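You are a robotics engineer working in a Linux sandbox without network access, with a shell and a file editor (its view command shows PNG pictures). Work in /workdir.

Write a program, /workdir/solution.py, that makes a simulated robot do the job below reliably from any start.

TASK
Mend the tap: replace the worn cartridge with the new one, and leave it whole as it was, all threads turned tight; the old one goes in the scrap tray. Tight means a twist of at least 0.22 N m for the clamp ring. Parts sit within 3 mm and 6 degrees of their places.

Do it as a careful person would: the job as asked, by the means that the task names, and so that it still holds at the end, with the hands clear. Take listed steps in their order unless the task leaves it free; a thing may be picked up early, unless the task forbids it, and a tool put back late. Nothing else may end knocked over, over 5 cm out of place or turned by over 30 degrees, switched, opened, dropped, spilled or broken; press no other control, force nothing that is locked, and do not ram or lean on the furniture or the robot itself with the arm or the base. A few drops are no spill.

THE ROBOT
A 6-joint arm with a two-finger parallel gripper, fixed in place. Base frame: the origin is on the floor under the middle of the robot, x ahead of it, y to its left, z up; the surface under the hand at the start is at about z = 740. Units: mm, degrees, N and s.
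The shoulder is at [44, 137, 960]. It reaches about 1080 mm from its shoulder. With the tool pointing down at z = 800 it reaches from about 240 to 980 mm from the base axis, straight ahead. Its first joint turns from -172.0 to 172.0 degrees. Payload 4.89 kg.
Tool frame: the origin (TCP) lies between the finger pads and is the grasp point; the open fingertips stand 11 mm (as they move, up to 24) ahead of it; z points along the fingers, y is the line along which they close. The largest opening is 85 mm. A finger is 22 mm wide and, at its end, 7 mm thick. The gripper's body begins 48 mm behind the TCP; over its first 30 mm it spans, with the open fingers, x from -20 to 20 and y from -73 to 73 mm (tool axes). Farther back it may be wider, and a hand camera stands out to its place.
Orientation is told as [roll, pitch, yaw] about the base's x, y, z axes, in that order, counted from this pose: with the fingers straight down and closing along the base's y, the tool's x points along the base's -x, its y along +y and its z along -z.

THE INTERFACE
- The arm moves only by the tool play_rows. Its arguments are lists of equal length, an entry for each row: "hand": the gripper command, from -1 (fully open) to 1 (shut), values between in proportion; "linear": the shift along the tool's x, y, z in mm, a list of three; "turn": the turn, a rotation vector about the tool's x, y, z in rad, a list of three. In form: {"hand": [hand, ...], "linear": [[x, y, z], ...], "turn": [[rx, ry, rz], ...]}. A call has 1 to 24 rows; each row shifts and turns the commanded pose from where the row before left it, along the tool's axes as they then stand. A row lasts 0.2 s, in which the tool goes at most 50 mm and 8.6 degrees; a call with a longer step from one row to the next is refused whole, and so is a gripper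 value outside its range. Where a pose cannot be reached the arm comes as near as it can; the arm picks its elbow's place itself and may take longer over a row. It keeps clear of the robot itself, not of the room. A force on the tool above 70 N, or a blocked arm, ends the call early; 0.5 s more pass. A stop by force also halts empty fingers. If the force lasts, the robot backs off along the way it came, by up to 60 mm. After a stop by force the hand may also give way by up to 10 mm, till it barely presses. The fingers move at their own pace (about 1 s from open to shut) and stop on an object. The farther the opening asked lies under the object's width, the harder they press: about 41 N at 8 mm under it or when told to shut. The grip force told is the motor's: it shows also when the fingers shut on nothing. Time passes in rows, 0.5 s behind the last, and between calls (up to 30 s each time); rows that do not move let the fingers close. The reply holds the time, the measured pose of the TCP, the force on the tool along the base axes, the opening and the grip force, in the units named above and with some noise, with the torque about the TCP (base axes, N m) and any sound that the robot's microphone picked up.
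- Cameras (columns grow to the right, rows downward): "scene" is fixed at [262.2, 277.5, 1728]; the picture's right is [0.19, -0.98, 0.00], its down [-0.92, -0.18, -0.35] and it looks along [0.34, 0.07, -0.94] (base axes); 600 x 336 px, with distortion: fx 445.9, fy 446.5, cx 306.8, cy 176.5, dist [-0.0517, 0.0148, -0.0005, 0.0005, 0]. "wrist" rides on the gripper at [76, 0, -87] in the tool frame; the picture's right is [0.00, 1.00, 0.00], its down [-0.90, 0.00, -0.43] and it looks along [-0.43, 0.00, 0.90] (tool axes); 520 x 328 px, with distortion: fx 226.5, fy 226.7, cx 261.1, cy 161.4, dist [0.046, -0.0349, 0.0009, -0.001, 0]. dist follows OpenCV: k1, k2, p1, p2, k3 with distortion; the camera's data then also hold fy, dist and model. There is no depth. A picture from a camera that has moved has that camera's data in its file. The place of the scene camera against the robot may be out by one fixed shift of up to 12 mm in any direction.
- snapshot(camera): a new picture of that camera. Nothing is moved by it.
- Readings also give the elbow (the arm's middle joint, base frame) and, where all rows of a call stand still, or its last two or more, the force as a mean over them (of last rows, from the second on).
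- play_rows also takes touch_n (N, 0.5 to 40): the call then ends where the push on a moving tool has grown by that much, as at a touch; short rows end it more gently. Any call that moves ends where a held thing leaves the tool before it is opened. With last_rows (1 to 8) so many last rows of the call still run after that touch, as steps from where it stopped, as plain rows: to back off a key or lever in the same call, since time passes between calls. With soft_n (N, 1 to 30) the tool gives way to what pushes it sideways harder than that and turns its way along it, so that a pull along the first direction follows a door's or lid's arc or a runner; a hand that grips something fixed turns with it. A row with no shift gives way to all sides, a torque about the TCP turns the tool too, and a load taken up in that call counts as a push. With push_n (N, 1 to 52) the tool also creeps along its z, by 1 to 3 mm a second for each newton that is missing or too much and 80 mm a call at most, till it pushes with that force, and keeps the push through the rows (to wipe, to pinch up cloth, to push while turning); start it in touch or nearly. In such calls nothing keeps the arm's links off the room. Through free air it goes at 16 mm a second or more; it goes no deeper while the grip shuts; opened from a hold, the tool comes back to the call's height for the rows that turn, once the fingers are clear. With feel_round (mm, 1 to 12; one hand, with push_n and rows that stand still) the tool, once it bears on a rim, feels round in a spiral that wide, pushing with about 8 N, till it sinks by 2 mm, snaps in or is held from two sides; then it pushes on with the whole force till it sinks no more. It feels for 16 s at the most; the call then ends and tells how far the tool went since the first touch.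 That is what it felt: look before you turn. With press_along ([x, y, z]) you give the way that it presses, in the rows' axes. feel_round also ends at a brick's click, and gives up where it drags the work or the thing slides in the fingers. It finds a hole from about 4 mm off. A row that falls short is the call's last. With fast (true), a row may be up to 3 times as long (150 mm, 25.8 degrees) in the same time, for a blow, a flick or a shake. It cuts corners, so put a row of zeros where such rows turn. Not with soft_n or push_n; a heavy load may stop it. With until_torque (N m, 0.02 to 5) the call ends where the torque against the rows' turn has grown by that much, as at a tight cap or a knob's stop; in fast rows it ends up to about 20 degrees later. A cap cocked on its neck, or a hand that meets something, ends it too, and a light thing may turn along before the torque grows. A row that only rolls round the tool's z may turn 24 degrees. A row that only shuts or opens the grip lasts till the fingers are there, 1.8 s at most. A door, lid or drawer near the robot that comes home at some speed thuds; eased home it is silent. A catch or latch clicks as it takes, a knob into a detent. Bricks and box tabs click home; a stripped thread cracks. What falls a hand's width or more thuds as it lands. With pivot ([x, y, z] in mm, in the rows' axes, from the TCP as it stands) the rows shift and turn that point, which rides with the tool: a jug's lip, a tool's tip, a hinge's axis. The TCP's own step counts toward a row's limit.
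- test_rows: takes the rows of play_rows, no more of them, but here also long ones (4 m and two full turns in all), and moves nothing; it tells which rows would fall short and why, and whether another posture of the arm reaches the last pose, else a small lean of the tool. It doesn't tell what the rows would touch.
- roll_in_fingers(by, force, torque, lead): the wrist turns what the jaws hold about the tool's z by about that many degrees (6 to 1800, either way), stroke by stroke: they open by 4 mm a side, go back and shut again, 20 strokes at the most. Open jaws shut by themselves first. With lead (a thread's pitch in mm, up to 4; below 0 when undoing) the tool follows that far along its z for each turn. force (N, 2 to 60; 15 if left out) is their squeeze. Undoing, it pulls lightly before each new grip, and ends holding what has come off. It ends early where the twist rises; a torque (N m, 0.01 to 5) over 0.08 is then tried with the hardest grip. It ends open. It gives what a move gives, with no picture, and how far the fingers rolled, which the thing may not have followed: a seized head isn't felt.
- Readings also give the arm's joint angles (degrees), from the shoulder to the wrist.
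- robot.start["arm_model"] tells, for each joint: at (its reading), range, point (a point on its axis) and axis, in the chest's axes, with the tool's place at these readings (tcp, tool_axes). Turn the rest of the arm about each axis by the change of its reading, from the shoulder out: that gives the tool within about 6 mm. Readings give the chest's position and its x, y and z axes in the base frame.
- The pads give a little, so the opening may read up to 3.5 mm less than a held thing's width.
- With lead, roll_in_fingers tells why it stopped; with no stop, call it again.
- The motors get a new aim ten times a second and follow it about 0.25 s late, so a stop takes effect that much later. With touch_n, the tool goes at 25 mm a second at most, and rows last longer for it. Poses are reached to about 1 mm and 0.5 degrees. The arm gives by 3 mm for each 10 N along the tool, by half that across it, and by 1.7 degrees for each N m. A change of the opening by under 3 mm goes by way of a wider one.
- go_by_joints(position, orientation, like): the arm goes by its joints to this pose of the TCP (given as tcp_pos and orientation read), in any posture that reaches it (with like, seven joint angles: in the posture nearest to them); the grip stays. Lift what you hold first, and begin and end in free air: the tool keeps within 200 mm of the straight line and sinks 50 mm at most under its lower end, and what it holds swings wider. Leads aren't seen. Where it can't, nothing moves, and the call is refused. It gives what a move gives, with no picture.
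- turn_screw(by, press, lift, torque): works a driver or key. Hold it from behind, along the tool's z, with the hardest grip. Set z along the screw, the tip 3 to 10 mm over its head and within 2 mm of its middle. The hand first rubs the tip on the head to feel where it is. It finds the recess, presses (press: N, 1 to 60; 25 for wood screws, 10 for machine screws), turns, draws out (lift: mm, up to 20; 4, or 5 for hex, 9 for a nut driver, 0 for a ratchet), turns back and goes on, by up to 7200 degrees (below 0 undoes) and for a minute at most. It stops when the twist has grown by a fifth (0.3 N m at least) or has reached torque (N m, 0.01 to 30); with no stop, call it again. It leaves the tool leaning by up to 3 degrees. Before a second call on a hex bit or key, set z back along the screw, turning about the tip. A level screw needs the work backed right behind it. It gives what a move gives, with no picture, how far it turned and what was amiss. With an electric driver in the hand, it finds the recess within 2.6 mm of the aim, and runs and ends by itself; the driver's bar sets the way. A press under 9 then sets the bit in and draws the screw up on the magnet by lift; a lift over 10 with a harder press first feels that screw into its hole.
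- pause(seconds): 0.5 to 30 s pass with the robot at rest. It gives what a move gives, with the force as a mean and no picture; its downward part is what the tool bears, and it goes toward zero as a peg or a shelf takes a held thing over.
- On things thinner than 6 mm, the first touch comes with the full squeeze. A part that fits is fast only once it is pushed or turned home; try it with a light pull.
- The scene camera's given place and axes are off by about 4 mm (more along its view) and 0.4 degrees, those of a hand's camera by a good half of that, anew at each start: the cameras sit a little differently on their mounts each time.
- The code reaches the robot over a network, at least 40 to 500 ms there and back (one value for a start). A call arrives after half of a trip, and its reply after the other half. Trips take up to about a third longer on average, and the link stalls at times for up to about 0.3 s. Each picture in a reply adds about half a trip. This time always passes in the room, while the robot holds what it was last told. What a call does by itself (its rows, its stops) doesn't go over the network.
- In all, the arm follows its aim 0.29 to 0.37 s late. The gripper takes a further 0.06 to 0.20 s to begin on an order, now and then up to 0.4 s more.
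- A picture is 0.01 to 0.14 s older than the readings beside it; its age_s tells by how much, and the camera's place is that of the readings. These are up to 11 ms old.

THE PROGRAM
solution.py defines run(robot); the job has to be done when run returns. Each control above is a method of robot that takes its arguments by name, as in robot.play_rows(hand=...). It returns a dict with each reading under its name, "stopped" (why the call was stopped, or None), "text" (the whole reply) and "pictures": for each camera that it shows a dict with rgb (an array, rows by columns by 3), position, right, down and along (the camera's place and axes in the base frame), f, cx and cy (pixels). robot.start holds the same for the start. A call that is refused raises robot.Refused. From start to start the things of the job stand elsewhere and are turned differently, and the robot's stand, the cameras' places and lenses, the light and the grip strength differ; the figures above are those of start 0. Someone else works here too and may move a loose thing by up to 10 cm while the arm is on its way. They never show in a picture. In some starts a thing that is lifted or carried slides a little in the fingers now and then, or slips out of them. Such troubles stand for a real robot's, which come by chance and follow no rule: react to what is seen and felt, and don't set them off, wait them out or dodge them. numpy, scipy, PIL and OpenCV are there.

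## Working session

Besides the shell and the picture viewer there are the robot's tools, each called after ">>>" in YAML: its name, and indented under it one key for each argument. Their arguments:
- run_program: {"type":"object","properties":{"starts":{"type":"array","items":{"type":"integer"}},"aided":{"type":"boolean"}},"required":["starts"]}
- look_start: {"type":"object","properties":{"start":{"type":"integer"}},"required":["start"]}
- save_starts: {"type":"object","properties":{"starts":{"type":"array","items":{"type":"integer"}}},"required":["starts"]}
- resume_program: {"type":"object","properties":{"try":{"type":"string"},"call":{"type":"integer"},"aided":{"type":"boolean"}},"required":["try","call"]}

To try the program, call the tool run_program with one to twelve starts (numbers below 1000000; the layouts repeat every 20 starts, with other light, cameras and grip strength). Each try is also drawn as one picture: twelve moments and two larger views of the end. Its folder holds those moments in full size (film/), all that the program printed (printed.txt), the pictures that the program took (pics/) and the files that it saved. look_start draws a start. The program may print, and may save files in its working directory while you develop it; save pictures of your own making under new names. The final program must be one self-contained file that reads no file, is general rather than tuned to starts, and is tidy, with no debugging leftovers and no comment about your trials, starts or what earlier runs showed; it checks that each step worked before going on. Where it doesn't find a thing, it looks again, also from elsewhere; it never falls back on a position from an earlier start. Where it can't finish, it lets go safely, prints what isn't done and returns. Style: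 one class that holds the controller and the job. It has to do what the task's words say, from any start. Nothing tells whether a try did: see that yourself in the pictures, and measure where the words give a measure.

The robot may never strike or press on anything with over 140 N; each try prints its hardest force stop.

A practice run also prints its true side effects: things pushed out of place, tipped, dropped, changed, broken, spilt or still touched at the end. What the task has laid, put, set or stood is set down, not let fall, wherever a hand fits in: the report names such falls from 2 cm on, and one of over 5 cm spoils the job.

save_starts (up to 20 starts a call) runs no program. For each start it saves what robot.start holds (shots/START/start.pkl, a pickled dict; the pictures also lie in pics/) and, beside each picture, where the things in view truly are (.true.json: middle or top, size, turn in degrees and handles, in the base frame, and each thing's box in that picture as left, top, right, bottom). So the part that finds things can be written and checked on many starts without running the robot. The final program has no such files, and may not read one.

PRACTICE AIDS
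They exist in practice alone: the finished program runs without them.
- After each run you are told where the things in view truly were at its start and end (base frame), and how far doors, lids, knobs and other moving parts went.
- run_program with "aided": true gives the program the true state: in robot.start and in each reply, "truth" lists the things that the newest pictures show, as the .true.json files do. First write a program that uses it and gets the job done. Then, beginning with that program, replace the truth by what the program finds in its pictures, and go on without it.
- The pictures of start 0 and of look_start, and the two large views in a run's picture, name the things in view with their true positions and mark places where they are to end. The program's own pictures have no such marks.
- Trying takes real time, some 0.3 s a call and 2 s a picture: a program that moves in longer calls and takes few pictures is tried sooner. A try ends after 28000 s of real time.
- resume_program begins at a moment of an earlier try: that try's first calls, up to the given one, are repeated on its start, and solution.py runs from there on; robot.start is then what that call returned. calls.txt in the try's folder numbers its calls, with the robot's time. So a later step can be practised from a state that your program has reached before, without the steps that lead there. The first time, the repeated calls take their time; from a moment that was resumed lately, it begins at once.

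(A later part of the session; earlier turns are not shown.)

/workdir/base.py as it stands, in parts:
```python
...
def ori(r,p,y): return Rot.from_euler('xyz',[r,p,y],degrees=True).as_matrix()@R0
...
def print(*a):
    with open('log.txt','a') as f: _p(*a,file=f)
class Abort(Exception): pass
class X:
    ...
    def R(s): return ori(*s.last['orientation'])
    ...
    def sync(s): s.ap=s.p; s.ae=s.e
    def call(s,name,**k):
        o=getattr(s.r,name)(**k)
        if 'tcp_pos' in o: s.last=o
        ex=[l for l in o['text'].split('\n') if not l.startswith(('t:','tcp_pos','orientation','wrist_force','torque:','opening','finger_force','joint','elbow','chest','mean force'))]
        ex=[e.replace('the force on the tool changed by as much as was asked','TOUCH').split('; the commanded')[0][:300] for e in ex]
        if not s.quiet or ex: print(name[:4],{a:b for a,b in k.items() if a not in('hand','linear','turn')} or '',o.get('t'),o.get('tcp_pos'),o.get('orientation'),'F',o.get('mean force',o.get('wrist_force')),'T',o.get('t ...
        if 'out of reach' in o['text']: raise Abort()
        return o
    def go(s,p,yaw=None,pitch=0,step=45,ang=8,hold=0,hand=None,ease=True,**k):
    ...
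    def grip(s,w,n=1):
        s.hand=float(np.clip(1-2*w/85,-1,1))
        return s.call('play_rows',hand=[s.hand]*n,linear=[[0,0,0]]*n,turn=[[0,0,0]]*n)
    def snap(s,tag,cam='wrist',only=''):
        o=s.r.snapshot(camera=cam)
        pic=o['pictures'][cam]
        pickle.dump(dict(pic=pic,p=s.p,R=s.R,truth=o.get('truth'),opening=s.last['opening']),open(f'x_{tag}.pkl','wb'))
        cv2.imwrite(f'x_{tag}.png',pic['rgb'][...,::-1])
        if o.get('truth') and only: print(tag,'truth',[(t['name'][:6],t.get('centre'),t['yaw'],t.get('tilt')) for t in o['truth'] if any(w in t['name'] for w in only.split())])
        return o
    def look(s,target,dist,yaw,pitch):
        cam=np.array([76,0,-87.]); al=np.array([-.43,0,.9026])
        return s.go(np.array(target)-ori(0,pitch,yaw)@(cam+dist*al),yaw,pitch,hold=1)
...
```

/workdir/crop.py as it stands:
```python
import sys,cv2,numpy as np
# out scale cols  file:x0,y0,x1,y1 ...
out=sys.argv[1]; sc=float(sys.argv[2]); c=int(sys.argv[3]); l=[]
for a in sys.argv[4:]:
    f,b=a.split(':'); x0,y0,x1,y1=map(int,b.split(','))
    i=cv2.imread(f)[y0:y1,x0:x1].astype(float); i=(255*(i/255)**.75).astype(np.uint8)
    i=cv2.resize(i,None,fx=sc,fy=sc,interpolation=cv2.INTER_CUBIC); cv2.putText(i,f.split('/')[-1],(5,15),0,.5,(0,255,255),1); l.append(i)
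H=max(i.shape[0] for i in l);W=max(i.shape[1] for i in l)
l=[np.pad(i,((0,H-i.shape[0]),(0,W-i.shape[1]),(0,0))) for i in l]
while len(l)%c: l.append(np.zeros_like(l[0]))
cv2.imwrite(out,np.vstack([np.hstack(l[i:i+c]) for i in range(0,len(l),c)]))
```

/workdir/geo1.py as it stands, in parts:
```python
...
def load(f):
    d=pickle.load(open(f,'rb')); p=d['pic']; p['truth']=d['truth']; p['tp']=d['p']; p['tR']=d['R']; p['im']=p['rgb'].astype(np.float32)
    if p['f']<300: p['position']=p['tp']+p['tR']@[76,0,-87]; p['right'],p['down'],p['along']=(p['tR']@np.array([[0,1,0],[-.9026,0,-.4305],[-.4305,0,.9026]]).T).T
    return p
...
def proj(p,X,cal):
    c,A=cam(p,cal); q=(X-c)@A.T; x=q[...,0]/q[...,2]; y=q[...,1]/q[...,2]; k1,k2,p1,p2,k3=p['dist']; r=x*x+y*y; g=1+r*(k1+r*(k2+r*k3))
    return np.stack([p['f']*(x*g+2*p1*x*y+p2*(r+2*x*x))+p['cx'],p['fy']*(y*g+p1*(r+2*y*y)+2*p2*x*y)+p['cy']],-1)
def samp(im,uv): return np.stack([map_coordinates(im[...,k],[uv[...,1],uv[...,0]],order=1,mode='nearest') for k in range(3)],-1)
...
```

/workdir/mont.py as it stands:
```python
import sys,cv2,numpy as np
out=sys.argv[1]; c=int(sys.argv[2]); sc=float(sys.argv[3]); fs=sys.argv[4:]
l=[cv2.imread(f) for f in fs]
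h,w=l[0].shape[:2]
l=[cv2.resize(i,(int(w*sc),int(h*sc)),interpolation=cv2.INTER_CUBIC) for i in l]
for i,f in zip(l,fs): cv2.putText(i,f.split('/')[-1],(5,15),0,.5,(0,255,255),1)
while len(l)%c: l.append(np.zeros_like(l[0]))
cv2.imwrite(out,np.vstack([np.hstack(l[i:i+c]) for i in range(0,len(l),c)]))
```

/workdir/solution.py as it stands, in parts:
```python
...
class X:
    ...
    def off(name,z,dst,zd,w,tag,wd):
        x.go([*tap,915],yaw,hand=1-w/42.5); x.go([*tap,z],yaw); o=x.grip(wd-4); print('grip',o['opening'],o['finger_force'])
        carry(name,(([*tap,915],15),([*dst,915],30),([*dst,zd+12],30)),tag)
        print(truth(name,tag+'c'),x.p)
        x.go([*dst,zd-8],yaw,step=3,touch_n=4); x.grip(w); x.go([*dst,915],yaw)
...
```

View /workdir/v/a.png

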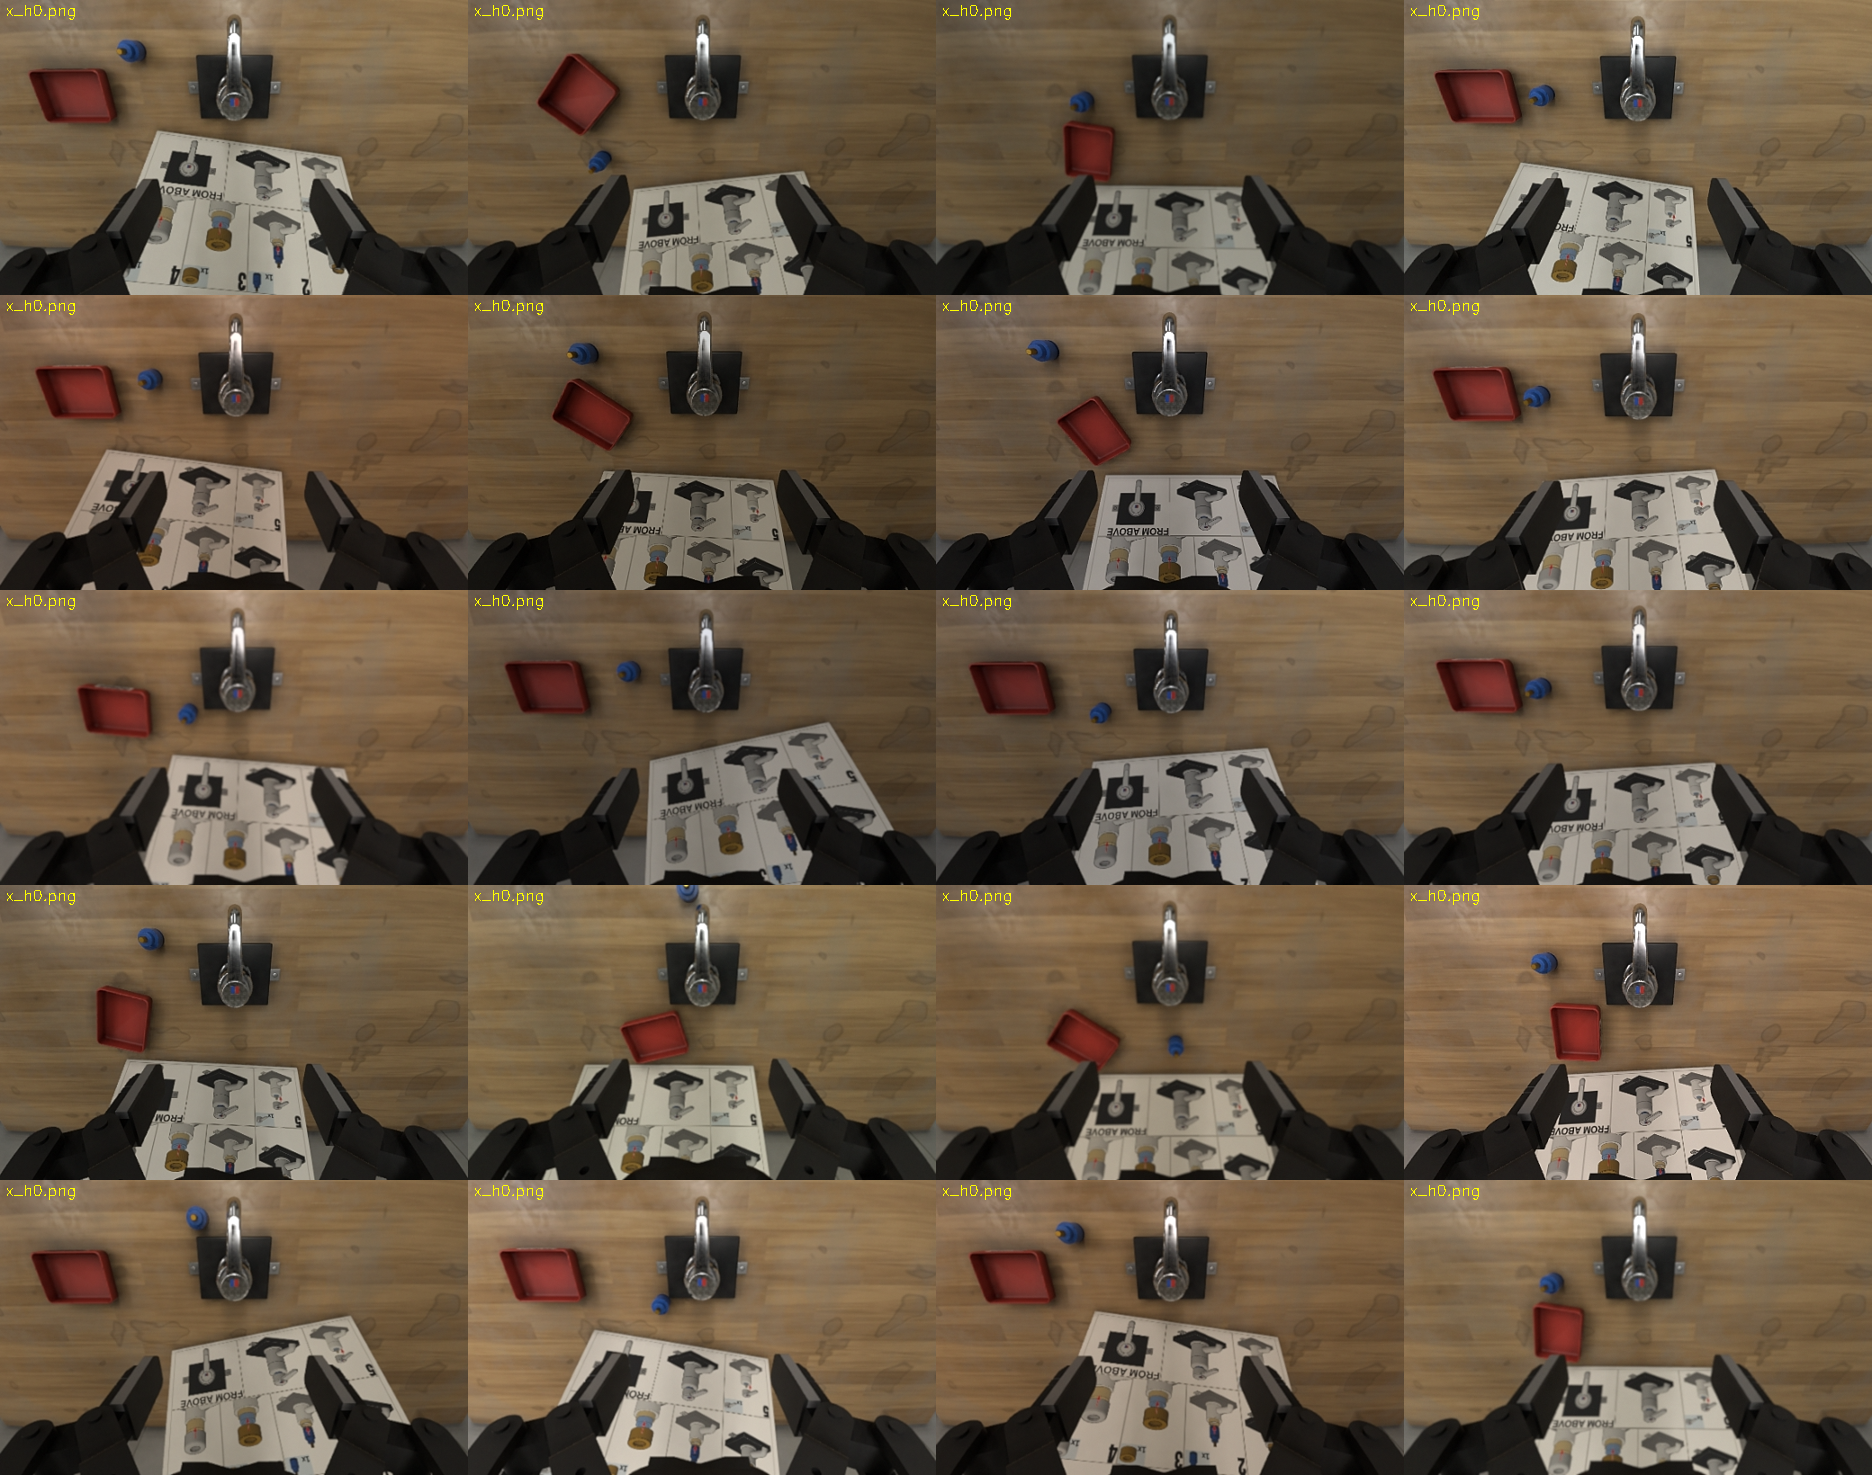

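```bash
cd /workdir && cat > e13.py <<'EOF'
def main(x):
    x.quiet=True
    T={t['name']:t for t in x.r.start['truth']}
    tap=np.array(T['dome cover']['centre'][:2]); yaw=T['dome cover']['yaw']+90
    cart=np.array(T['new cartridge']['centre'][:2])
    a=np.radians(yaw); M=np.array([[np.cos(a),-np.sin(a)],[np.sin(a),np.cos(a)]])
    rng=np.random.default_rng(int(abs(x.p.sum()*10+x.r.start['pictures']['scene']['f']*100)))
    def truth(name,tag):
        o=x.snap(tag); t=[t for t in o['truth'] if name in t['name']]
        return t[0] if t else None
    def survey(name,tag):
        x.grip(85); x.go([*x.p[:2],1000],yaw); x.go([*(tap+M@[-170,0]),1080],yaw); t=truth(name,tag+'A')
        print(tag,t and (t['centre'],t['yaw'],t['tilt']))
        if t and t['centre'][2]>700 and np.hypot(*t['centre'][:2])<900 and (M.T@(t['centre'][:2]-tap))[0]<110:
            x.go([*t['centre'][:2],930],yaw); x.snap(tag+'a'); x.go([*t['centre'][:2],930],yaw+rng.choice([-90,90,135])); x.snap(tag+'b'); x.go(x.p,yaw)
        return t
    def take(z,w,wd): x.go([*tap,930],yaw,hand=1-w/42.5); x.go([*tap,z],yaw); x.grip(wd-4); x.go([*tap,930],step=15)
    def drop(name,v,tag):
        p=tap+M@v; x.go([*p,915],yaw+rng.uniform(-30,120),pitch=rng.choice([0,40,60,70])); x.grip(80); x.call('pause',seconds=2); x.go([*p,930]); survey(name,tag)
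    def turn(deg,per,dz=0,**k):
        n=int(np.ceil(abs(deg)/per)); 
        return x.call('play_rows',hand=[x.hand]*n,linear=[[0,0,-dz/n]]*n,turn=[[0,0,float(-np.radians(deg)/n)]]*n,**k)
    def at(g,y,pi,**k):
        # grip point 8 mm ahead of the TCP, kept on a line by short legs
        e0=x.ae[1]; g0=x.ap+ori(*x.ae)@[0,0,8]; n=int(abs(pi-e0)//45.1)+1
        for u in np.arange(1,n+1)/n:
            q=e0+(pi-e0)*u; o=x.go(g0+(g-g0)*u-ori(0,q,y)@[0,0,8],y,q,**k)
        return o
    def ratchet(name,c,y,h0,h1,off,wd,tag):
        Ry=Rot.from_euler('z',y,degrees=True).as_matrix(); off=np.array(off,float)
        g=np.array([*c,740+h0])+Ry@off; g1=np.array([*c,740+h1])+Ry@[off[2],0,-off[0]]
        x.go([*c,930],y,hand=1-(wd+14)/42.5); at(g+[0,0,70],y,-30); o=at(g,y,-30,step=5,touch_n=6); x.snap(tag+'g'); o=x.grip(wd-4); print(tag,'grip',o['opening'],o['finger_force'],o['wrist_force'])
        at(g+[0,0,30],y,-30); o=at(g1+[0,0,25],y,60); print('  joints',o['joint angles']); o=at(g1-[0,0,5],y,60,step=3,touch_n=3); print('  down',(x.p+x.R@[0,0,8]-g1).round(1))
        x.grip(wd+14); at(g1+[0,0,70],y,60); at(g1+[0,0,150],y,0); x.go([*c,930],y)
        t=truth(name,tag+'a'); print('  ->',t and (t['centre'],t['yaw'],t['tilt']),'aim',c,y)
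        if t is None: raise Abort()
        x.go([*c,930],y-rng.uniform(40,120)); x.snap(tag+'b')
        return np.array(t['centre'][:2])
    def flips(name,r,h,zd,tag,end):
        c=tap+M@[-170,150]; y=np.degrees(np.arctan2(c[1],c[0]))+75
        x.go([*c,930],yaw); x.go([*c,zd+20]); x.go([*c,zd-8],step=3,touch_n=4); x.grip(2*r+14); x.go([*c,930])
        for i in range(4):
            c=ratchet(name,c,y,*((h/2,r,[0,0,5]) if i%2==0 else (r,h/2,[-5,0,0])),2*r,f'{tag}{i}')
        x.go([*c,930],yaw); x.go([*c,zd]); x.grip(2*r-4); x.go([*c,930]); drop(name,end,tag)
    x.go([*x.p[:2],1080],0); x.go([*(tap+M@[-170,0]),1080],yaw); x.snap('A'); x.snap('S','scene'); x.go([*tap,1080],yaw); x.snap('h0')
    for lin,tr in (([0,0,100],0),([-900,0,0],0),([0,0,0],-3.)): o=x.r.test_rows(hand=[-1],linear=[lin],turn=[[0,0,tr]]); print({k:v for k,v in o.items()})
    print(x.last.keys(),x.last.get('pictures',{}).keys())
    for i,(dy,pi,dist) in enumerate(((0,0,190),(-80,0,190),(80,0,190),(0,25,190),(0,-20,190))):
        x.look([*tap,830],dist,yaw+dy,pi); x.snap(f'v{i}')
    take(884,62,42); drop('lever',[0,170],'l')
    mode=rng.integers(3); print('mode',mode)
    take(847,76,56)
    if mode==0: flips('dome',28,33,767,'d',[-100,260])
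    else: drop('dome',[-100,260],'d')
    x.go([*tap,930],yaw,hand=-.7); j1=x.last['joint angles'][0]; x.go([*tap,915],j1-150); z=847
    for i in range(4):
        x.go([*tap,z],j1-150); x.grip(0); turn(300,20,1.25); z+=1.25
        if i<3: x.grip(60); turn(-300,24)
        x.sync()
    x.go([*tap,930],step=10); x.grip(45)
    if mode==1: flips('ring',24.3,24,764,'r',[-250,100])
    else: drop('ring',[-250,100],'r')
    take(870,45,24); drop('worn',[-200,-60],'w')
    x.go([*cart,930],yaw,hand=1-45/42.5); t=truth('new','n0'); cart=np.array(t['centre'][:2]); x.go([*cart,802],step=5,touch_n=5); x.grip(20); x.go([*cart,930]); drop('new',[-150,200],'n')
EOF
cat base.py e13.py > solution.py
```

```text
(no output)
```

>>> run_program:
  starts: [41,42,43,44,45,46,47,48,50,52,53,55]
  aided: true

```text
start 41: the program ran to its end; ended at 67 s after 41 calls; force stops 0; side effects: mixer cover is still touched; picture: runs/016_start41/film.png
truly, at the start (base frame, mm): new cartridge middle [648.0, 247.0, 773.0], turned -122.0 degrees; dome cover middle [580.0, 350.0, 837.0], turned -90.0 degrees; tap lever middle [546.0, 350.0, 874.0], turned -90.0 degrees; mixer scrap top [645.0, 100.0, 744.0], turned -96.0 degrees
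truly, at the end (base frame, mm): new cartridge middle [648.0, 247.0, 773.0], turned -122.0 degrees; clamp ring middle [580.0, 350.0, 836.0], turned -90.0 degrees; dome cover middle [502.0, 528.0, 912.0], turned -60.0 degrees; tap lever middle [421.0, 555.0, 753.0], turned -79.0 degrees; worn cartridge middle [580.0, 350.0, 841.0], turned -90.0 degrees; mixer scrap top [645.0, 100.0, 744.0], turned -96.0 degrees; tap leaflet middle [873.0, 397.0, 873.0], turned -95.0 degrees

start 42: the program ran to its end; ended at 213 s after 118 calls; force stops 0; side effects: mixer cover is still touched; picture: runs/016_start42/film.png
truly, at the start (base frame, mm): new cartridge middle [562.0, 253.0, 773.0], turned 141.0 degrees; dome cover middle [580.0, 400.0, 837.0], turned -90.0 degrees; tap lever middle [546.0, 400.0, 874.0], turned -90.0 degrees; mixer scrap top [595.0, 90.0, 744.0], turned -90.0 degrees
truly, at the end (base frame, mm): new cartridge middle [562.0, 253.0, 773.0], turned 141.0 degrees; clamp ring middle [580.0, 400.0, 836.0], turned -90.0 degrees; dome cover middle [449.0, 617.0, 911.0], turned -53.0 degrees; tap lever middle [581.0, 537.0, 753.0], turned -37.0 degrees; mixer scrap top [595.0, 90.0, 744.0], turned -90.0 degrees; tap leaflet middle [816.0, 493.0, 873.0], turned -76.0 degrees

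start 43: the program ran to its end; ended at 148 s after 77 calls; force stops 0; side effects: none; picture: runs/016_start43/film.png
truly, at the start (base frame, mm): new cartridge middle [564.0, 349.0, 773.0], turned 18.0 degrees; dome cover middle [630.0, 500.0, 837.0], turned -90.0 degrees; tap lever middle [596.0, 500.0, 874.0], turned -90.0 degrees; mixer scrap top [725.0, 261.0, 744.0], turned -16.0 degrees; scrap tray middle [725.0, 261.0, 755.0], turned -16.0 degrees
truly, at the end (base frame, mm):

start 44: the program ran to its end; ended at 38 s after 24 calls; force stops 0; side effects: mixer lever is still touched; picture: runs/016_start44/film.png
truly, at the start (base frame, mm): new cartridge middle [587.0, 329.0, 773.0], turned -85.0 degrees; dome cover middle [580.0, 500.0, 837.0], turned -90.0 degrees; tap lever middle [546.0, 500.0, 874.0], turned -90.0 degrees; mixer scrap top [595.0, 190.0, 744.0], turned -90.0 degrees
truly, at the end (base frame, mm): new cartridge middle [587.0, 329.0, 773.0], turned -85.0 degrees; dome cover middle [580.0, 500.0, 837.0], turned -90.0 degrees; tap lever middle [548.0, 591.0, 926.0], turned -69.0 degrees; worn cartridge middle [580.0, 500.0, 841.0], turned -90.0 degrees; mixer scrap top [595.0, 190.0, 744.0], turned -90.0 degrees; tap leaflet middle [803.0, 535.0, 873.0], turned -70.0 degrees; scrap tray middle [595.0, 190.0, 755.0], turned -90.0 degrees

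start 45: the program ran to its end; ended at 34 s after 24 calls; force stops 0; side effects: mixer lever is still touched; picture: runs/016_start45/film.png
truly, at the start (base frame, mm): new cartridge middle [115.0, 575.0, 773.0], turned 94.0 degrees; dome cover middle [198.0, 693.0, 837.0], turned -45.0 degrees; tap lever middle [174.0, 669.0, 874.0], turned -45.0 degrees; mixer scrap top [371.0, 716.0, 744.0], turned 150.0 degrees
truly, at the end (base frame, mm): new cartridge middle [115.0, 575.0, 773.0], turned 94.0 degrees; dome cover middle [198.0, 693.0, 837.0], turned -45.0 degrees; tap lever middle [62.0, 784.0, 929.0], turned -58.0 degrees; worn cartridge middle [198.0, 693.0, 841.0], turned -45.0 degrees; scrap tray middle [371.0, 716.0, 755.0], turned 150.0 degrees; tap leaflet middle [483.0, 860.0, 873.0], turned -45.0 degrees

start 46: the program ran to its end; ended at 231 s after 118 calls; force stops 0; side effects: mixer cover is still touched; picture: runs/016_start46/film.png
truly, at the start (base frame, mm): new cartridge middle [739.0, 463.0, 773.0], turned -178.0 degrees; dome cover middle [580.0, 450.0, 837.0], turned -90.0 degrees; tap lever middle [546.0, 450.0, 874.0], turned -90.0 degrees; mixer scrap top [730.0, 256.0, 744.0], turned 52.0 degrees
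truly, at the end (base frame, mm): new cartridge middle [739.0, 463.0, 773.0], turned -178.0 degrees; clamp ring middle [580.0, 450.0, 836.0], turned -90.0 degrees; dome cover middle [455.0, 675.0, 911.0], turned -79.0 degrees; tap lever middle [585.0, 562.0, 754.0], turned 14.0 degrees; worn cartridge middle [580.0, 450.0, 841.0], turned -90.0 degrees; mixer scrap top [730.0, 256.0, 744.0], turned 52.0 degrees

start 47: the program ran to its end; ended at 34 s after 24 calls; force stops 0; side effects: mixer lever is still touched; picture: runs/016_start47/film.png
truly, at the start (base frame, mm): new cartridge middle [745.0, 253.0, 773.0], turned -177.0 degrees; dome cover middle [680.0, 400.0, 837.0], turned -90.0 degrees; tap lever middle [646.0, 400.0, 874.0], turned -90.0 degrees; mixer scrap top [695.0, 90.0, 744.0], turned -90.0 degrees
truly, at the end (base frame, mm): new cartridge middle [745.0, 253.0, 773.0], turned -177.0 degrees; clamp ring middle [680.0, 400.0, 836.0], turned -90.0 degrees; dome cover middle [680.0, 400.0, 837.0], turned -90.0 degrees; tap lever middle [655.0, 442.0, 930.0], turned -46.0 degrees; worn cartridge middle [680.0, 400.0, 841.0], turned -90.0 degrees; mixer scrap top [695.0, 90.0, 744.0], turned -90.0 degrees; tap leaflet middle [952.0, 429.0, 873.0], turned -85.0 degrees; scrap tray middle [695.0, 90.0, 755.0], turned -90.0 degrees

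start 48: the program ran to its end; ended at 68 s after 41 calls; force stops 0; side effects: mixer cover is still touched; picture: runs/016_start48/film.png
truly, at the start (base frame, mm): new cartridge middle [556.0, 271.0, 773.0], turned -38.0 degrees; dome cover middle [580.0, 450.0, 837.0], turned -90.0 degrees; tap lever middle [546.0, 450.0, 874.0], turned -90.0 degrees; mixer scrap top [706.0, 312.0, 744.0], turned 177.0 degrees; scrap tray middle [706.0, 312.0, 755.0], turned 177.0 degrees
truly, at the end (base frame, mm): new cartridge middle [556.0, 271.0, 773.0], turned -38.0 degrees; clamp ring middle [580.0, 450.0, 836.0], turned -90.0 degrees; dome cover middle [524.0, 575.0, 914.0], turned -51.0 degrees; tap lever middle [580.0, 606.0, 753.0], turned 17.0 degrees; worn cartridge middle [580.0, 450.0, 841.0], turned -90.0 degrees; mixer scrap top [706.0, 312.0, 744.0], turned 177.0 degrees; scrap tray middle [706.0, 312.0, 755.0], turned 177.0 degrees; tap leaflet middle [914.0, 440.0, 873.0], turned -86.0 degrees

start 50: the program ran to its end; ended at 23 s after 16 calls; force stops 0; side effects: none; picture: runs/016_start50/film.png
truly, at the start (base frame, mm): new cartridge middle [474.0, 513.0, 773.0], turned 63.0 degrees; dome cover middle [680.0, 550.0, 837.0], turned -90.0 degrees; tap lever middle [646.0, 550.0, 874.0], turned -90.0 degrees; mixer scrap top [748.0, 387.0, 744.0], turned 7.0 degrees
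truly, at the end (base frame, mm): new cartridge middle [474.0, 513.0, 773.0], turned 63.0 degrees; dome cover middle [680.0, 550.0, 837.0], turned -90.0 degrees; tap lever middle [646.0, 550.0, 874.0], turned -90.0 degrees; mixer scrap top [748.0, 387.0, 744.0], turned 7.0 degrees; scrap tray middle [748.0, 387.0, 755.0], turned 7.0 degrees; tap leaflet middle [1003.0, 493.0, 873.0], turned -95.0 degrees

start 52: the program ran to its end; ended at 218 s after 112 calls; force stops 0; side effects: none; picture: runs/016_start52/film.png
truly, at the start (base frame, mm): new cartridge middle [524.0, -362.0, 773.0], turned 27.0 degrees; dome cover middle [580.0, -150.0, 837.0], turned -90.0 degrees; tap lever middle [546.0, -150.0, 874.0], turned -90.0 degrees; mixer scrap top [677.0, -405.0, 744.0], turned -179.0 degrees
truly, at the end (base frame, mm):

start 53: the program ran to its end; ended at 34 s after 24 calls; force stops 0; side effects: mixer lever is still touched; picture: runs/016_start53/film.png
truly, at the start (base frame, mm): new cartridge middle [514.0, 219.0, 773.0], turned -79.0 degrees; dome cover middle [580.0, 400.0, 837.0], turned -90.0 degrees; tap lever middle [546.0, 400.0, 874.0], turned -90.0 degrees; mixer scrap top [595.0, 90.0, 744.0], turned -90.0 degrees
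truly, at the end (base frame, mm): new cartridge middle [514.0, 219.0, 773.0], turned -79.0 degrees; dome cover middle [580.0, 400.0, 837.0], turned -90.0 degrees; tap lever middle [553.0, 520.0, 926.0], turned -51.0 degrees; worn cartridge middle [580.0, 400.0, 841.0], turned -90.0 degrees; mixer scrap top [595.0, 90.0, 744.0], turned -90.0 degrees; tap leaflet middle [799.0, 425.0, 873.0], turned -99.0 degrees

start 55: the program ran to its end; ended at 44 s after 24 calls; force stops 0; side effects: mixer lever is still touched; picture: runs/016_start55/film.png
truly, at the start (base frame, mm): new cartridge middle [606.0, 276.0, 773.0], turned -151.0 degrees; dome cover middle [580.0, 450.0, 837.0], turned -90.0 degrees; tap lever middle [546.0, 450.0, 874.0], turned -90.0 degrees; mixer scrap top [721.0, 270.0, 744.0], turned -10.0 degrees; scrap tray middle [721.0, 270.0, 755.0], turned -10.0 degrees
truly, at the end (base frame, mm): new cartridge middle [606.0, 276.0, 773.0], turned -151.0 degrees; dome cover middle [580.0, 450.0, 837.0], turned -90.0 degrees; tap lever middle [553.0, 548.0, 925.0], turned -51.0 degrees; worn cartridge middle [580.0, 450.0, 841.0], turned -90.0 degrees; mixer scrap top [721.0, 270.0, 744.0], turned -10.0 degrees; tap leaflet middle [920.0, 447.0, 873.0], turned -91.0 degrees; scrap tray middle [721.0, 270.0, 755.0], turned -10.0 degrees
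```

```bash
cd /workdir && head -4 runs/016_start41/log.txt | cut -c1-700; for s in 41 44 50; do echo == $s; tail -4 runs/016_start$s/log.txt | cut -c1-330; done; for s in 42 46 43 52; do echo == $s; grep -vE "^\{|^dict|TOUCH|heard" runs/016_start$s/log.txt | cut -c1-130; done
```

```text
{'stopped': None, 'text': 'every row is in reach', 'every row is in reach': '', 'truth': [{'name': 'new cartridge', 'centre': [648.0, 247.0, 773.0], 'size': [35.0, 35.0, 66.0], 'yaw': -122.0, 'tilt': 0, 'foot_top_z': [740.0, 806.0]}, {'name': 'dome cover', 'centre': [580.0, 350.0, 837.0], 'size': [56.0, 56.0, 33.0], 'yaw': -90.0, 'tilt': 0, 'foot_top_z': [820.0, 853.0]}, {'name': 'tap lever', 'centre': [546.0, 350.0, 874.0], 'size': [42.0, 109.0, 26.0], 'yaw': -90.0, 'tilt': 0, 'foot_top_z': [861.0, 887.0]}, {'name': 'mixer scrap', 'top': [645.0, 100.0, 744.0], 'size': [124.0, 94.0], 'yaw': -96.0}, {'name': 'tap leaflet', 'centre': [873.0, 397.0, 873.0], 'size': [420.0, 193.0, 265.0], 'yaw':
{'stopped': None, 'text': 'would fall short: row 1 (row 1: joint 3 at its end (1 is at the shoulder); short by 651.0 mm and 0.0 degrees; no clear posture reaches the last pose from here)', 'would fall short': 'row 1 (row 1: joint 3 at its end (1 is at the shoulder); short by 651.0 mm and 0.0 degrees; no clear posture reaches the last pose from here)', 'truth': [{'name': 'new cartridge', 'centre': [648.0, 247.0, 773.0], 'size': [35.0, 35.0, 66.0], 'yaw': -122.0, 'tilt': 0, 'foot_top_z': [740.0, 806.0]}, {'name': 'dome cover', 'centre': [580.0, 350.0, 837.0], 'size': [56.0, 56.0, 33.0], 'yaw': -90.0, 'tilt': 0, 'foot_top_z': [820.0, 853.0]}, {'name': 'tap lever', 'centre': [546.0, 350.0, 874.0
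{'stopped': None, 'text': 'every row is in reach', 'every row is in reach': '', 'truth': [{'name': 'new cartridge', 'centre': [648.0, 247.0, 773.0], 'size': [35.0, 35.0, 66.0], 'yaw': -122.0, 'tilt': 0, 'foot_top_z': [740.0, 806.0]}, {'name': 'dome cover', 'centre': [580.0, 350.0, 837.0], 'size': [56.0, 56.0, 33.0], 'yaw': -90.0, 'tilt': 0, 'foot_top_z': [820.0, 853.0]}, {'name': 'tap lever', 'centre': [546.0, 350.0, 874.0], 'size': [42.0, 109.0, 26.0], 'yaw': -90.0, 'tilt': 0, 'foot_top_z': [861.0, 887.0]}, {'name': 'mixer scrap', 'top': [645.0, 100.0, 744.0], 'size': [124.0, 94.0], 'yaw': -96.0}, {'name': 'tap leaflet', 'centre': [873.0, 397.0, 873.0], 'size': [420.0, 193.0, 265.0], 'yaw':
dict_keys(['stopped', 'text', 't', 'tcp_pos', 'orientation', 'wrist_force', 'torque', 'opening', 'finger_force', 'joint angles', 'elbow', "joints allow a turn about the tool's z of", 'chest position', 'chest axes', 'truth', 'pictures']) dict_keys([])
== 41
play  64.2 [579.8, 349.7, 929.7] [-0.1, 0.1, 0.0] F [0.4, -0.2, -0.3] T [-0.01, 0.01, 0.0] w 55.8 9.9 ['heard: pop']
play  66.9 [509.4, 531.8, 919.8] [0.0, 48.8, 30.3] F [-0.2, -0.9, 0.2] T [0.04, -0.04, -0.02] w 55.8 10.1 ['out of reach, approached as far as the arm can: row 8 (row 8: joint 3 at its end (1 is at the shoulder); short by 8.0 mm and 2.0 degrees)']
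ABORT
err rms [0.39 0.42 0.31]
== 44
play  35.9 [580.6, 499.1, 929.1] [-0.1, -0.3, 0.2] F [-0.7, -0.5, -0.6] T [0.0, -0.01, 0.05] w 41.9 23.8 ['heard: pop']
play  37.9 [580.3, 603.7, 921.7] [0.2, 24.2, 21.6] F [1.1, -0.8, -0.7] T [0.02, 0.01, -0.03] w 41.9 23.3 ['out of reach, approached as far as the arm can: row 5 (row 5: the arm is stretched; short by 19.0 mm and 6.0 degrees)']
ABORT
err rms [0.47 0.78 0.66]
== 50
dict_keys(['stopped', 'text', 't', 'tcp_pos', 'orientation', 'wrist_force', 'torque', 'opening', 'finger_force', 'joint angles', 'elbow', "joints allow a turn about the tool's z of", 'chest position', 'chest axes', 'truth', 'pictures']) dict_keys([])
play  23.0 [695.8, 546.5, 910.7] [-0.1, 13.9, 34.4] F [-0.1, -0.2, 0.1] T [0.01, -0.01, -0.02] w 85.3 0.0 ['out of reach, approached as far as the arm can: row 7 (row 7: joint 3 at its end (1 is at the shoulder); short by 3.0 mm and 6.0 degrees)']
ABORT
err rms [0.49 0.74 0.52]
== 42
l ([581.0, 537.0, 753.0], -37.0, 0)
mode 0
d0 grip 55.9 10.2 [0.4, 0.2, -0.8]
  joints [63.4, 54.3, 0.0, 71.8, 89.6, 141.9, -46.6]
  down [-0.5  0.1 -0.2]
  -> ([410.0, 549.0, 768.0], -142.0, 90) aim [410. 550.] 128.29714496983686
d1 grip 54.9 7.6 [-0.3, 0.1, 0.4]
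  joints [63.1, 54.4, 0.0, 72.8, 91.2, 141.7, -47.3]
  down [-0.9  1.1 -0.6]
  -> ([409.0, 550.0, 756.0], 162.0, 180) aim [410. 549.] 128.29714496983686
d2 grip 54.8 7.9 [0.0, -0.3, 0.4]
  joints [63.5, 54.3, 0.0, 71.6, 89.2, 141.5, -46.5]
  down [-0.3  1.1 -0.7]
  -> ([408.0, 551.0, 767.0], -142.0, 90) aim [409. 550.] 128.29714496983686
d3 grip 54.7 7.0 [-0.4, 0.8, -0.2]
  joints [63.2, 54.5, 0.0, 72.4, 90.8, 142.0, -47.2]
  down [-1.2  1.  -0.9]
  -> ([407.0, 551.0, 756.0], -86.0, 0) aim [408. 551.] 128.29714496983686
play  213.4 [454.2, 620.8, 919.9] [-0.1, 39.4, 33.1] F [0.0, 1.0, -0.5] T [0.02, 0.02, 0.02] w 55.3 9.2 ['out of reach, approached
ABORT
err rms [0.75 0.68 0.75]
== 46
l ([585.0, 562.0, 754.0], 14.0, 1)
mode 0
d0 grip 55.9 16.9 [-0.2, 1.0, 0.2]
  joints [65.3, 59.5, 0.0, 61.2, 84.6, 141.8, -47.1]
  down [-0.2  0.   0.9]
  -> ([404.0, 595.0, 767.0], -139.0, 90) aim [410. 600.] 130.65390259993848
d1 grip 55.0 11.1 [0.2, -0.2, 0.2]
  joints [65.3, 58.7, 0.0, 63.8, 86.7, 142.0, -47.5]
  down [ 0.4 -0.5  6.8]
  -> ([405.0, 593.0, 756.0], -173.0, 180) aim [404. 595.] 130.65390259993848
d2 grip 54.8 13.3 [-0.7, -0.1, 0.4]
  joints [65.4, 58.3, 0.0, 63.3, 85.7, 141.7, -47.4]
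  down [ 0.6 -0.6  1.2]
  -> ([406.0, 592.0, 768.0], -139.0, 90) aim [405. 593.] 130.65390259993848
d3 grip 54.9 13.5 [1.0, 0.3, -0.5]
  joints [65.0, 58.5, 0.0, 64.3, 87.1, 142.0, -47.8]
  down [-0.2 -0.3  0.8]
  -> ([407.0, 590.0, 756.0], -105.0, 0) aim [406. 592.] 130.65390259993848
play  230.9 [460.0, 677.0, 919.2] [0.0, 29.2, 24.6] F [-0.9, -0.5, -0.9] T [0.02, 0.0, -0.02] w 55.5 16.3 ['out of reach, approach
ABORT
err rms [0.56 0.44 0.45]
== 43
l ([606.0, 659.0, 753.0], -15.0, 0)
mode 0
d0 grip 55.6 20.1 [-0.3, 0.3, -0.1]
  joints [63.6, 69.7, 0.0, 40.0, 74.9, 142.5, -48.8]
  down [-0.4  0.4 -1.1]
  -> ([459.0, 652.0, 768.0], -141.0, 90) aim [460. 650.] 129.7132510249403
d1 grip 55.7 16.2 [0.2, 0.0, 0.3]
  joints [63.4, 69.8, 0.0, 40.8, 76.1, 142.3, -49.1]
  down [ 0.8 -0.2  0.5]
  -> None aim [459. 652.] 129.7132510249403
ABORT
err rms [0.49 0.62 0.64]
== 52
l ([685.0, 42.0, 772.0], -82.0, 156)
mode 1
d ([531.0, 85.0, 756.0], -110.0, 180)
r0 grip 48.7 18.5 [-0.4, -0.1, -0.1]
  joints [10.7, 28.4, 0.0, 127.9, 119.6, 141.4, -46.4]
  down [ 0.  -0.7  1.3]
  -> ([414.0, -2.0, 765.0], -15.0, 90) aim [410.   0.] 75.0
r1 grip 48.7 18.5 [-0.2, -0.5, 0.7]
  joints [9.8, 29.6, 0.0, 128.1, 121.5, 141.7, -47.0]
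  down [-0.2  0.1  0.3]
  -> None aim [414.  -2.] 75.0
ABORT
err rms [0.53 0.53 0.65]
```

```bash
cd /workdir && python3 mont.py v/a.png 4 0.9 runs/016_start43/x_d0g.png runs/016_start43/x_d0a.png runs/016_start43/x_d1g.png runs/016_start43/x_d1a.png runs/016_start52/x_r0g.png runs/016_start52/x_r0a.png runs/016_start52/x_r0b.png runs/016_start52/x_r1a.png runs/016_start52/x_lA.png runs/016_start52/x_la.png runs/016_start52/x_da.png runs/016_start52/x_dA.png runs/016_start42/x_d0b.png runs/016_start42/x_d1b.png runs/016_start42/x_d2a.png runs/016_start42/x_d3b.png; grep -h "joints allow" runs/016_start43/*.txt | head -2
```

```text
dict_keys(['stopped', 'text', 't', 'tcp_pos', 'orientation', 'wrist_force', 'torque', 'opening', 'finger_force', 'joint angles', 'elbow', "joints allow a turn about the tool's z of", 'chest position', 'chest axes', 'truth', 'pictures']) dict_keys([])
```

View /workdir/v/a.png

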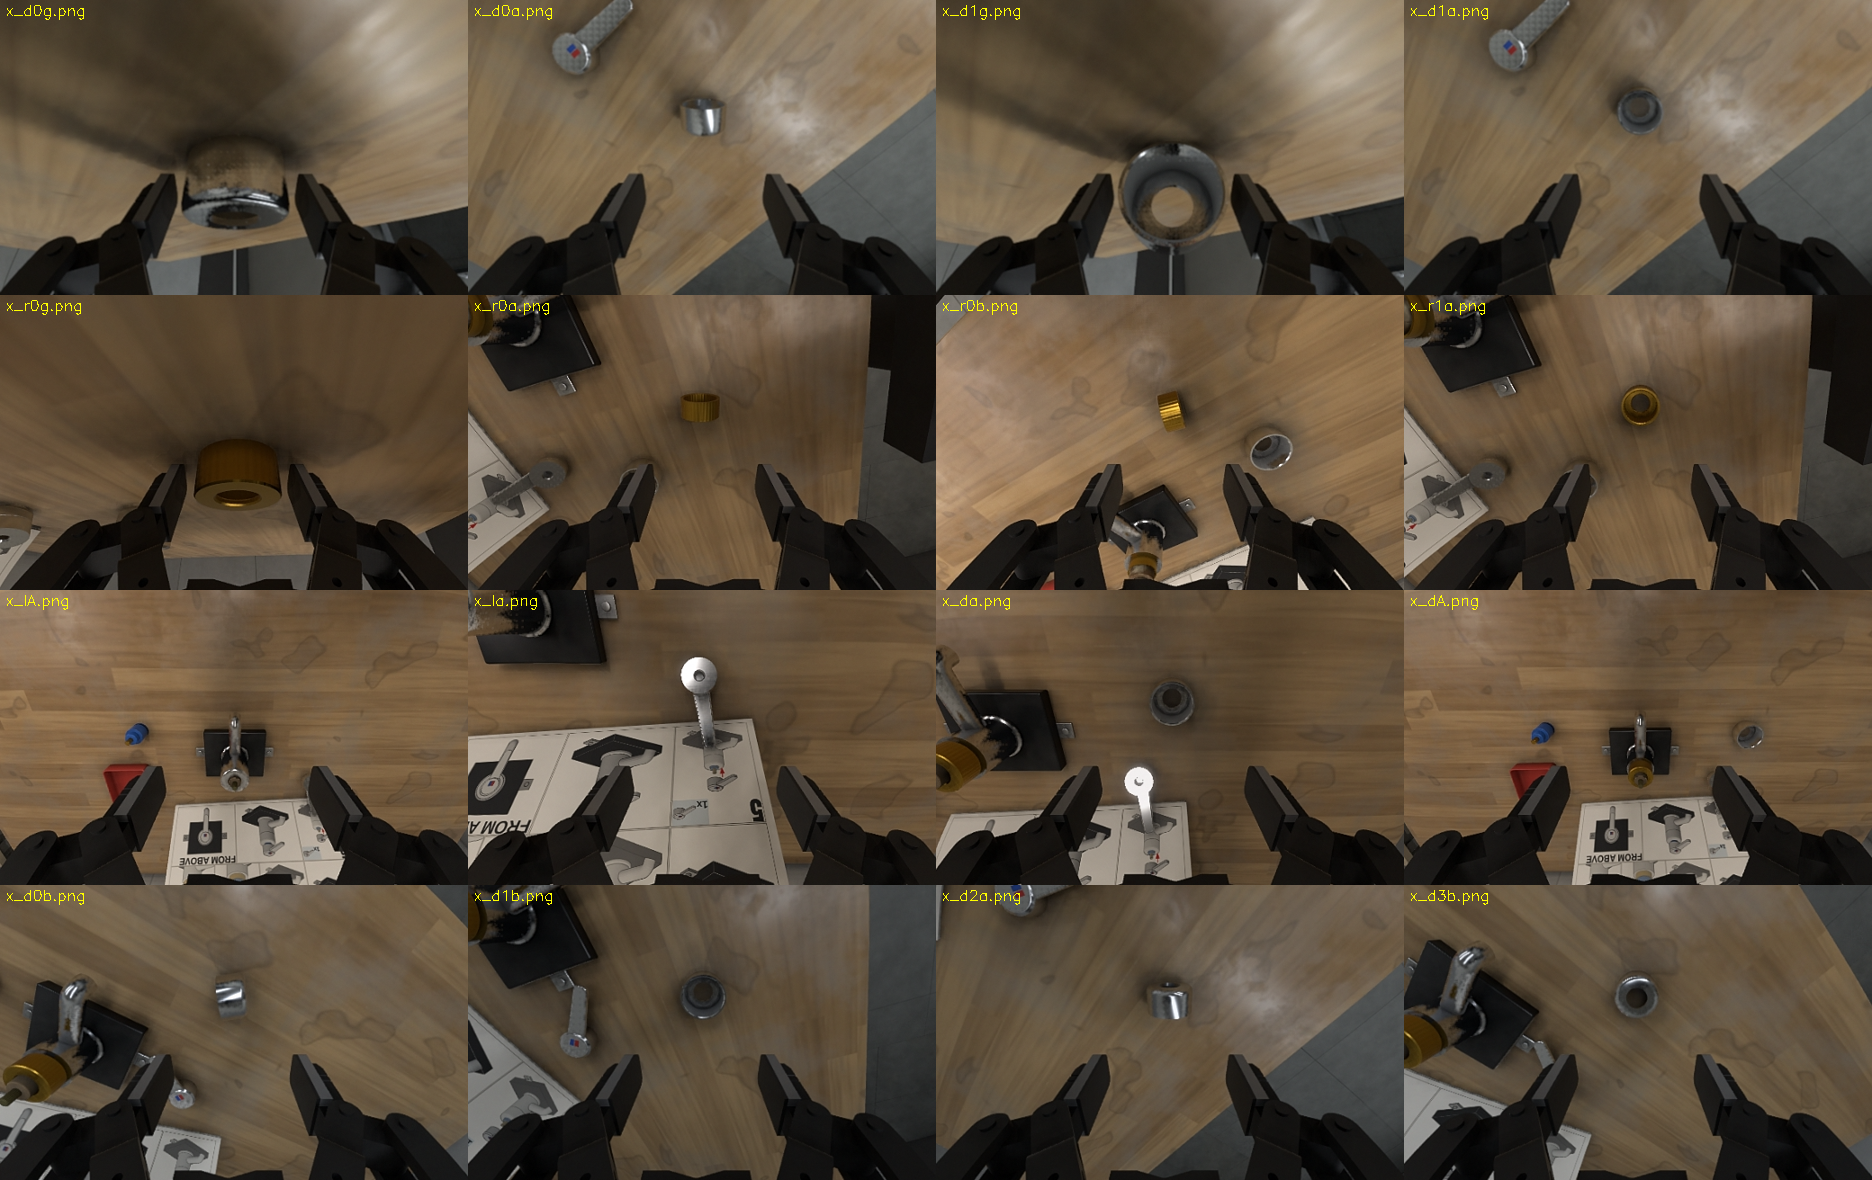

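```bash
cd /workdir && python3 crop.py v/a.png 5 4 runs/016_start42/x_d1b.png:215,80,305,170 runs/016_start42/x_d2a.png:215,85,305,175 runs/016_start52/x_r1a.png:215,80,305,170 runs/016_start52/x_r0a.png:215,80,305,170 runs/016_start52/x_la.png:215,65,305,155 runs/016_start52/x_r0a.png:25,165,115,255 runs/016_start43/x_d0a.png:215,85,305,175 runs/013_start24/x_n1.png:45,115,135,205 && cat > t.py <<'EOF'
from geo1 import *
np.set_printoptions(suppress=True,linewidth=200,precision=2)
CAL=pickle.load(open('cal.pkl','rb')); S={}
def rel(p):
    L=np.log(p['im']+6); u=L[...,2]-L[...,0]; v=L[...,1]-L[...,0]
    m=(u<-.25)&(u>-.95)&(v>-.45)&(v<0)&(L[...,0]>np.log(50)); w=np.median(L[m],0); S.setdefault('woodabs',[]).append([w[2]-w[0],w[1]-w[0],w[1]]); return L-w
for d in CAL:
  for tag in ('w0','r0','t0','v0'):
    try: p=load(f'{d}/x_{tag}.pkl')
    except: continue
    L=rel(p); T={t['name']:t for t in p['truth']}; a=np.linspace(0,6.28,16)
    def add(k,X):
        uv=proj(p,np.array(X,float),CAL[d]); ok=(uv>3).all(1)&(uv<[515,190]).all(1)
        if ok.any(): c=samp(L,uv[ok]); S.setdefault(k,[]).extend(np.c_[c[:,2]-c[:,0],c[:,1]-c[:,0],c[:,1]])
    ring=lambda t,r,z:np.c_[t['centre'][0]+r*np.cos(a),t['centre'][1]+r*np.sin(a),0*a+t['foot_top_z'][0]+z]
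    for n,t in T.items():
        if n=='clamp ring' and t['centre'][2]<760: add('ring',ring(t,18,24))
        if n=='dome cover' and t['centre'][2]<760: add('dome',ring(t,19,33))
        if n=='new cartridge': add('new',ring(t,8,25))
        if n=='worn cartridge' and tag in('w0','t0'): add('worn',ring(t,6,42))
        if n=='scrap tray': add('tray',ring(t,30,4))
        if n=='dome cover' and tag=='v0': add('plate',ring(t,50,-62)[[2,3,4,11,12,13]]); add('wood',ring(t,130,-80)[3:7]); add('wood',ring(t,200,-80)[3:6])
for k,v in S.items(): print(k,len(v),np.percentile(v,[2,15,50,85,98],axis=0).T.round(2).tolist())
EOF
python3 t.py
```

```text
woodabs 55 [[-0.63, -0.57, -0.5, -0.47, -0.45], [-0.26, -0.23, -0.19, -0.18, -0.17], [4.4, 4.47, 4.6, 4.72, 4.8]]
new 646 [[1.33, 1.47, 1.61, 1.72, 1.81], [0.55, 0.65, 0.75, 0.83, 0.9], [-1.19, -0.94, -0.6, -0.41, -0.25]]
dome 438 [[0.36, 0.38, 0.39, 0.41, 0.42], [0.15, 0.16, 0.17, 0.18, 0.18], [-0.34, -0.18, 0.03, 0.1, 0.15]]
tray 382 [[-0.75, -0.63, -0.45, -0.36, -0.33], [-0.86, -0.78, -0.65, -0.59, -0.55], [-1.07, -0.86, -0.67, -0.54, -0.41]]
plate 144 [[0.25, 0.39, 0.42, 0.46, 0.5], [0.08, 0.14, 0.17, 0.2, 0.23], [-1.33, -1.28, -1.16, -0.18, 0.07]]
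wood 165 [[-0.08, -0.07, -0.03, 0.04, 0.07], [-0.03, -0.02, -0.0, 0.02, 0.03], [-0.09, -0.03, 0.05, 0.11, 0.18]]
ring 128 [[-1.03, -1.0, -0.95, -0.91, -0.89], [-0.1, -0.1, -0.09, -0.08, -0.07], [-0.48, -0.41, -0.3, -0.21, -0.15]]
worn 64 [[-0.22, -0.2, 0.07, 0.1, 0.12], [0.01, 0.02, 0.03, 0.05, 0.08], [-0.94, -0.8, -0.37, -0.29, -0.25]]
```

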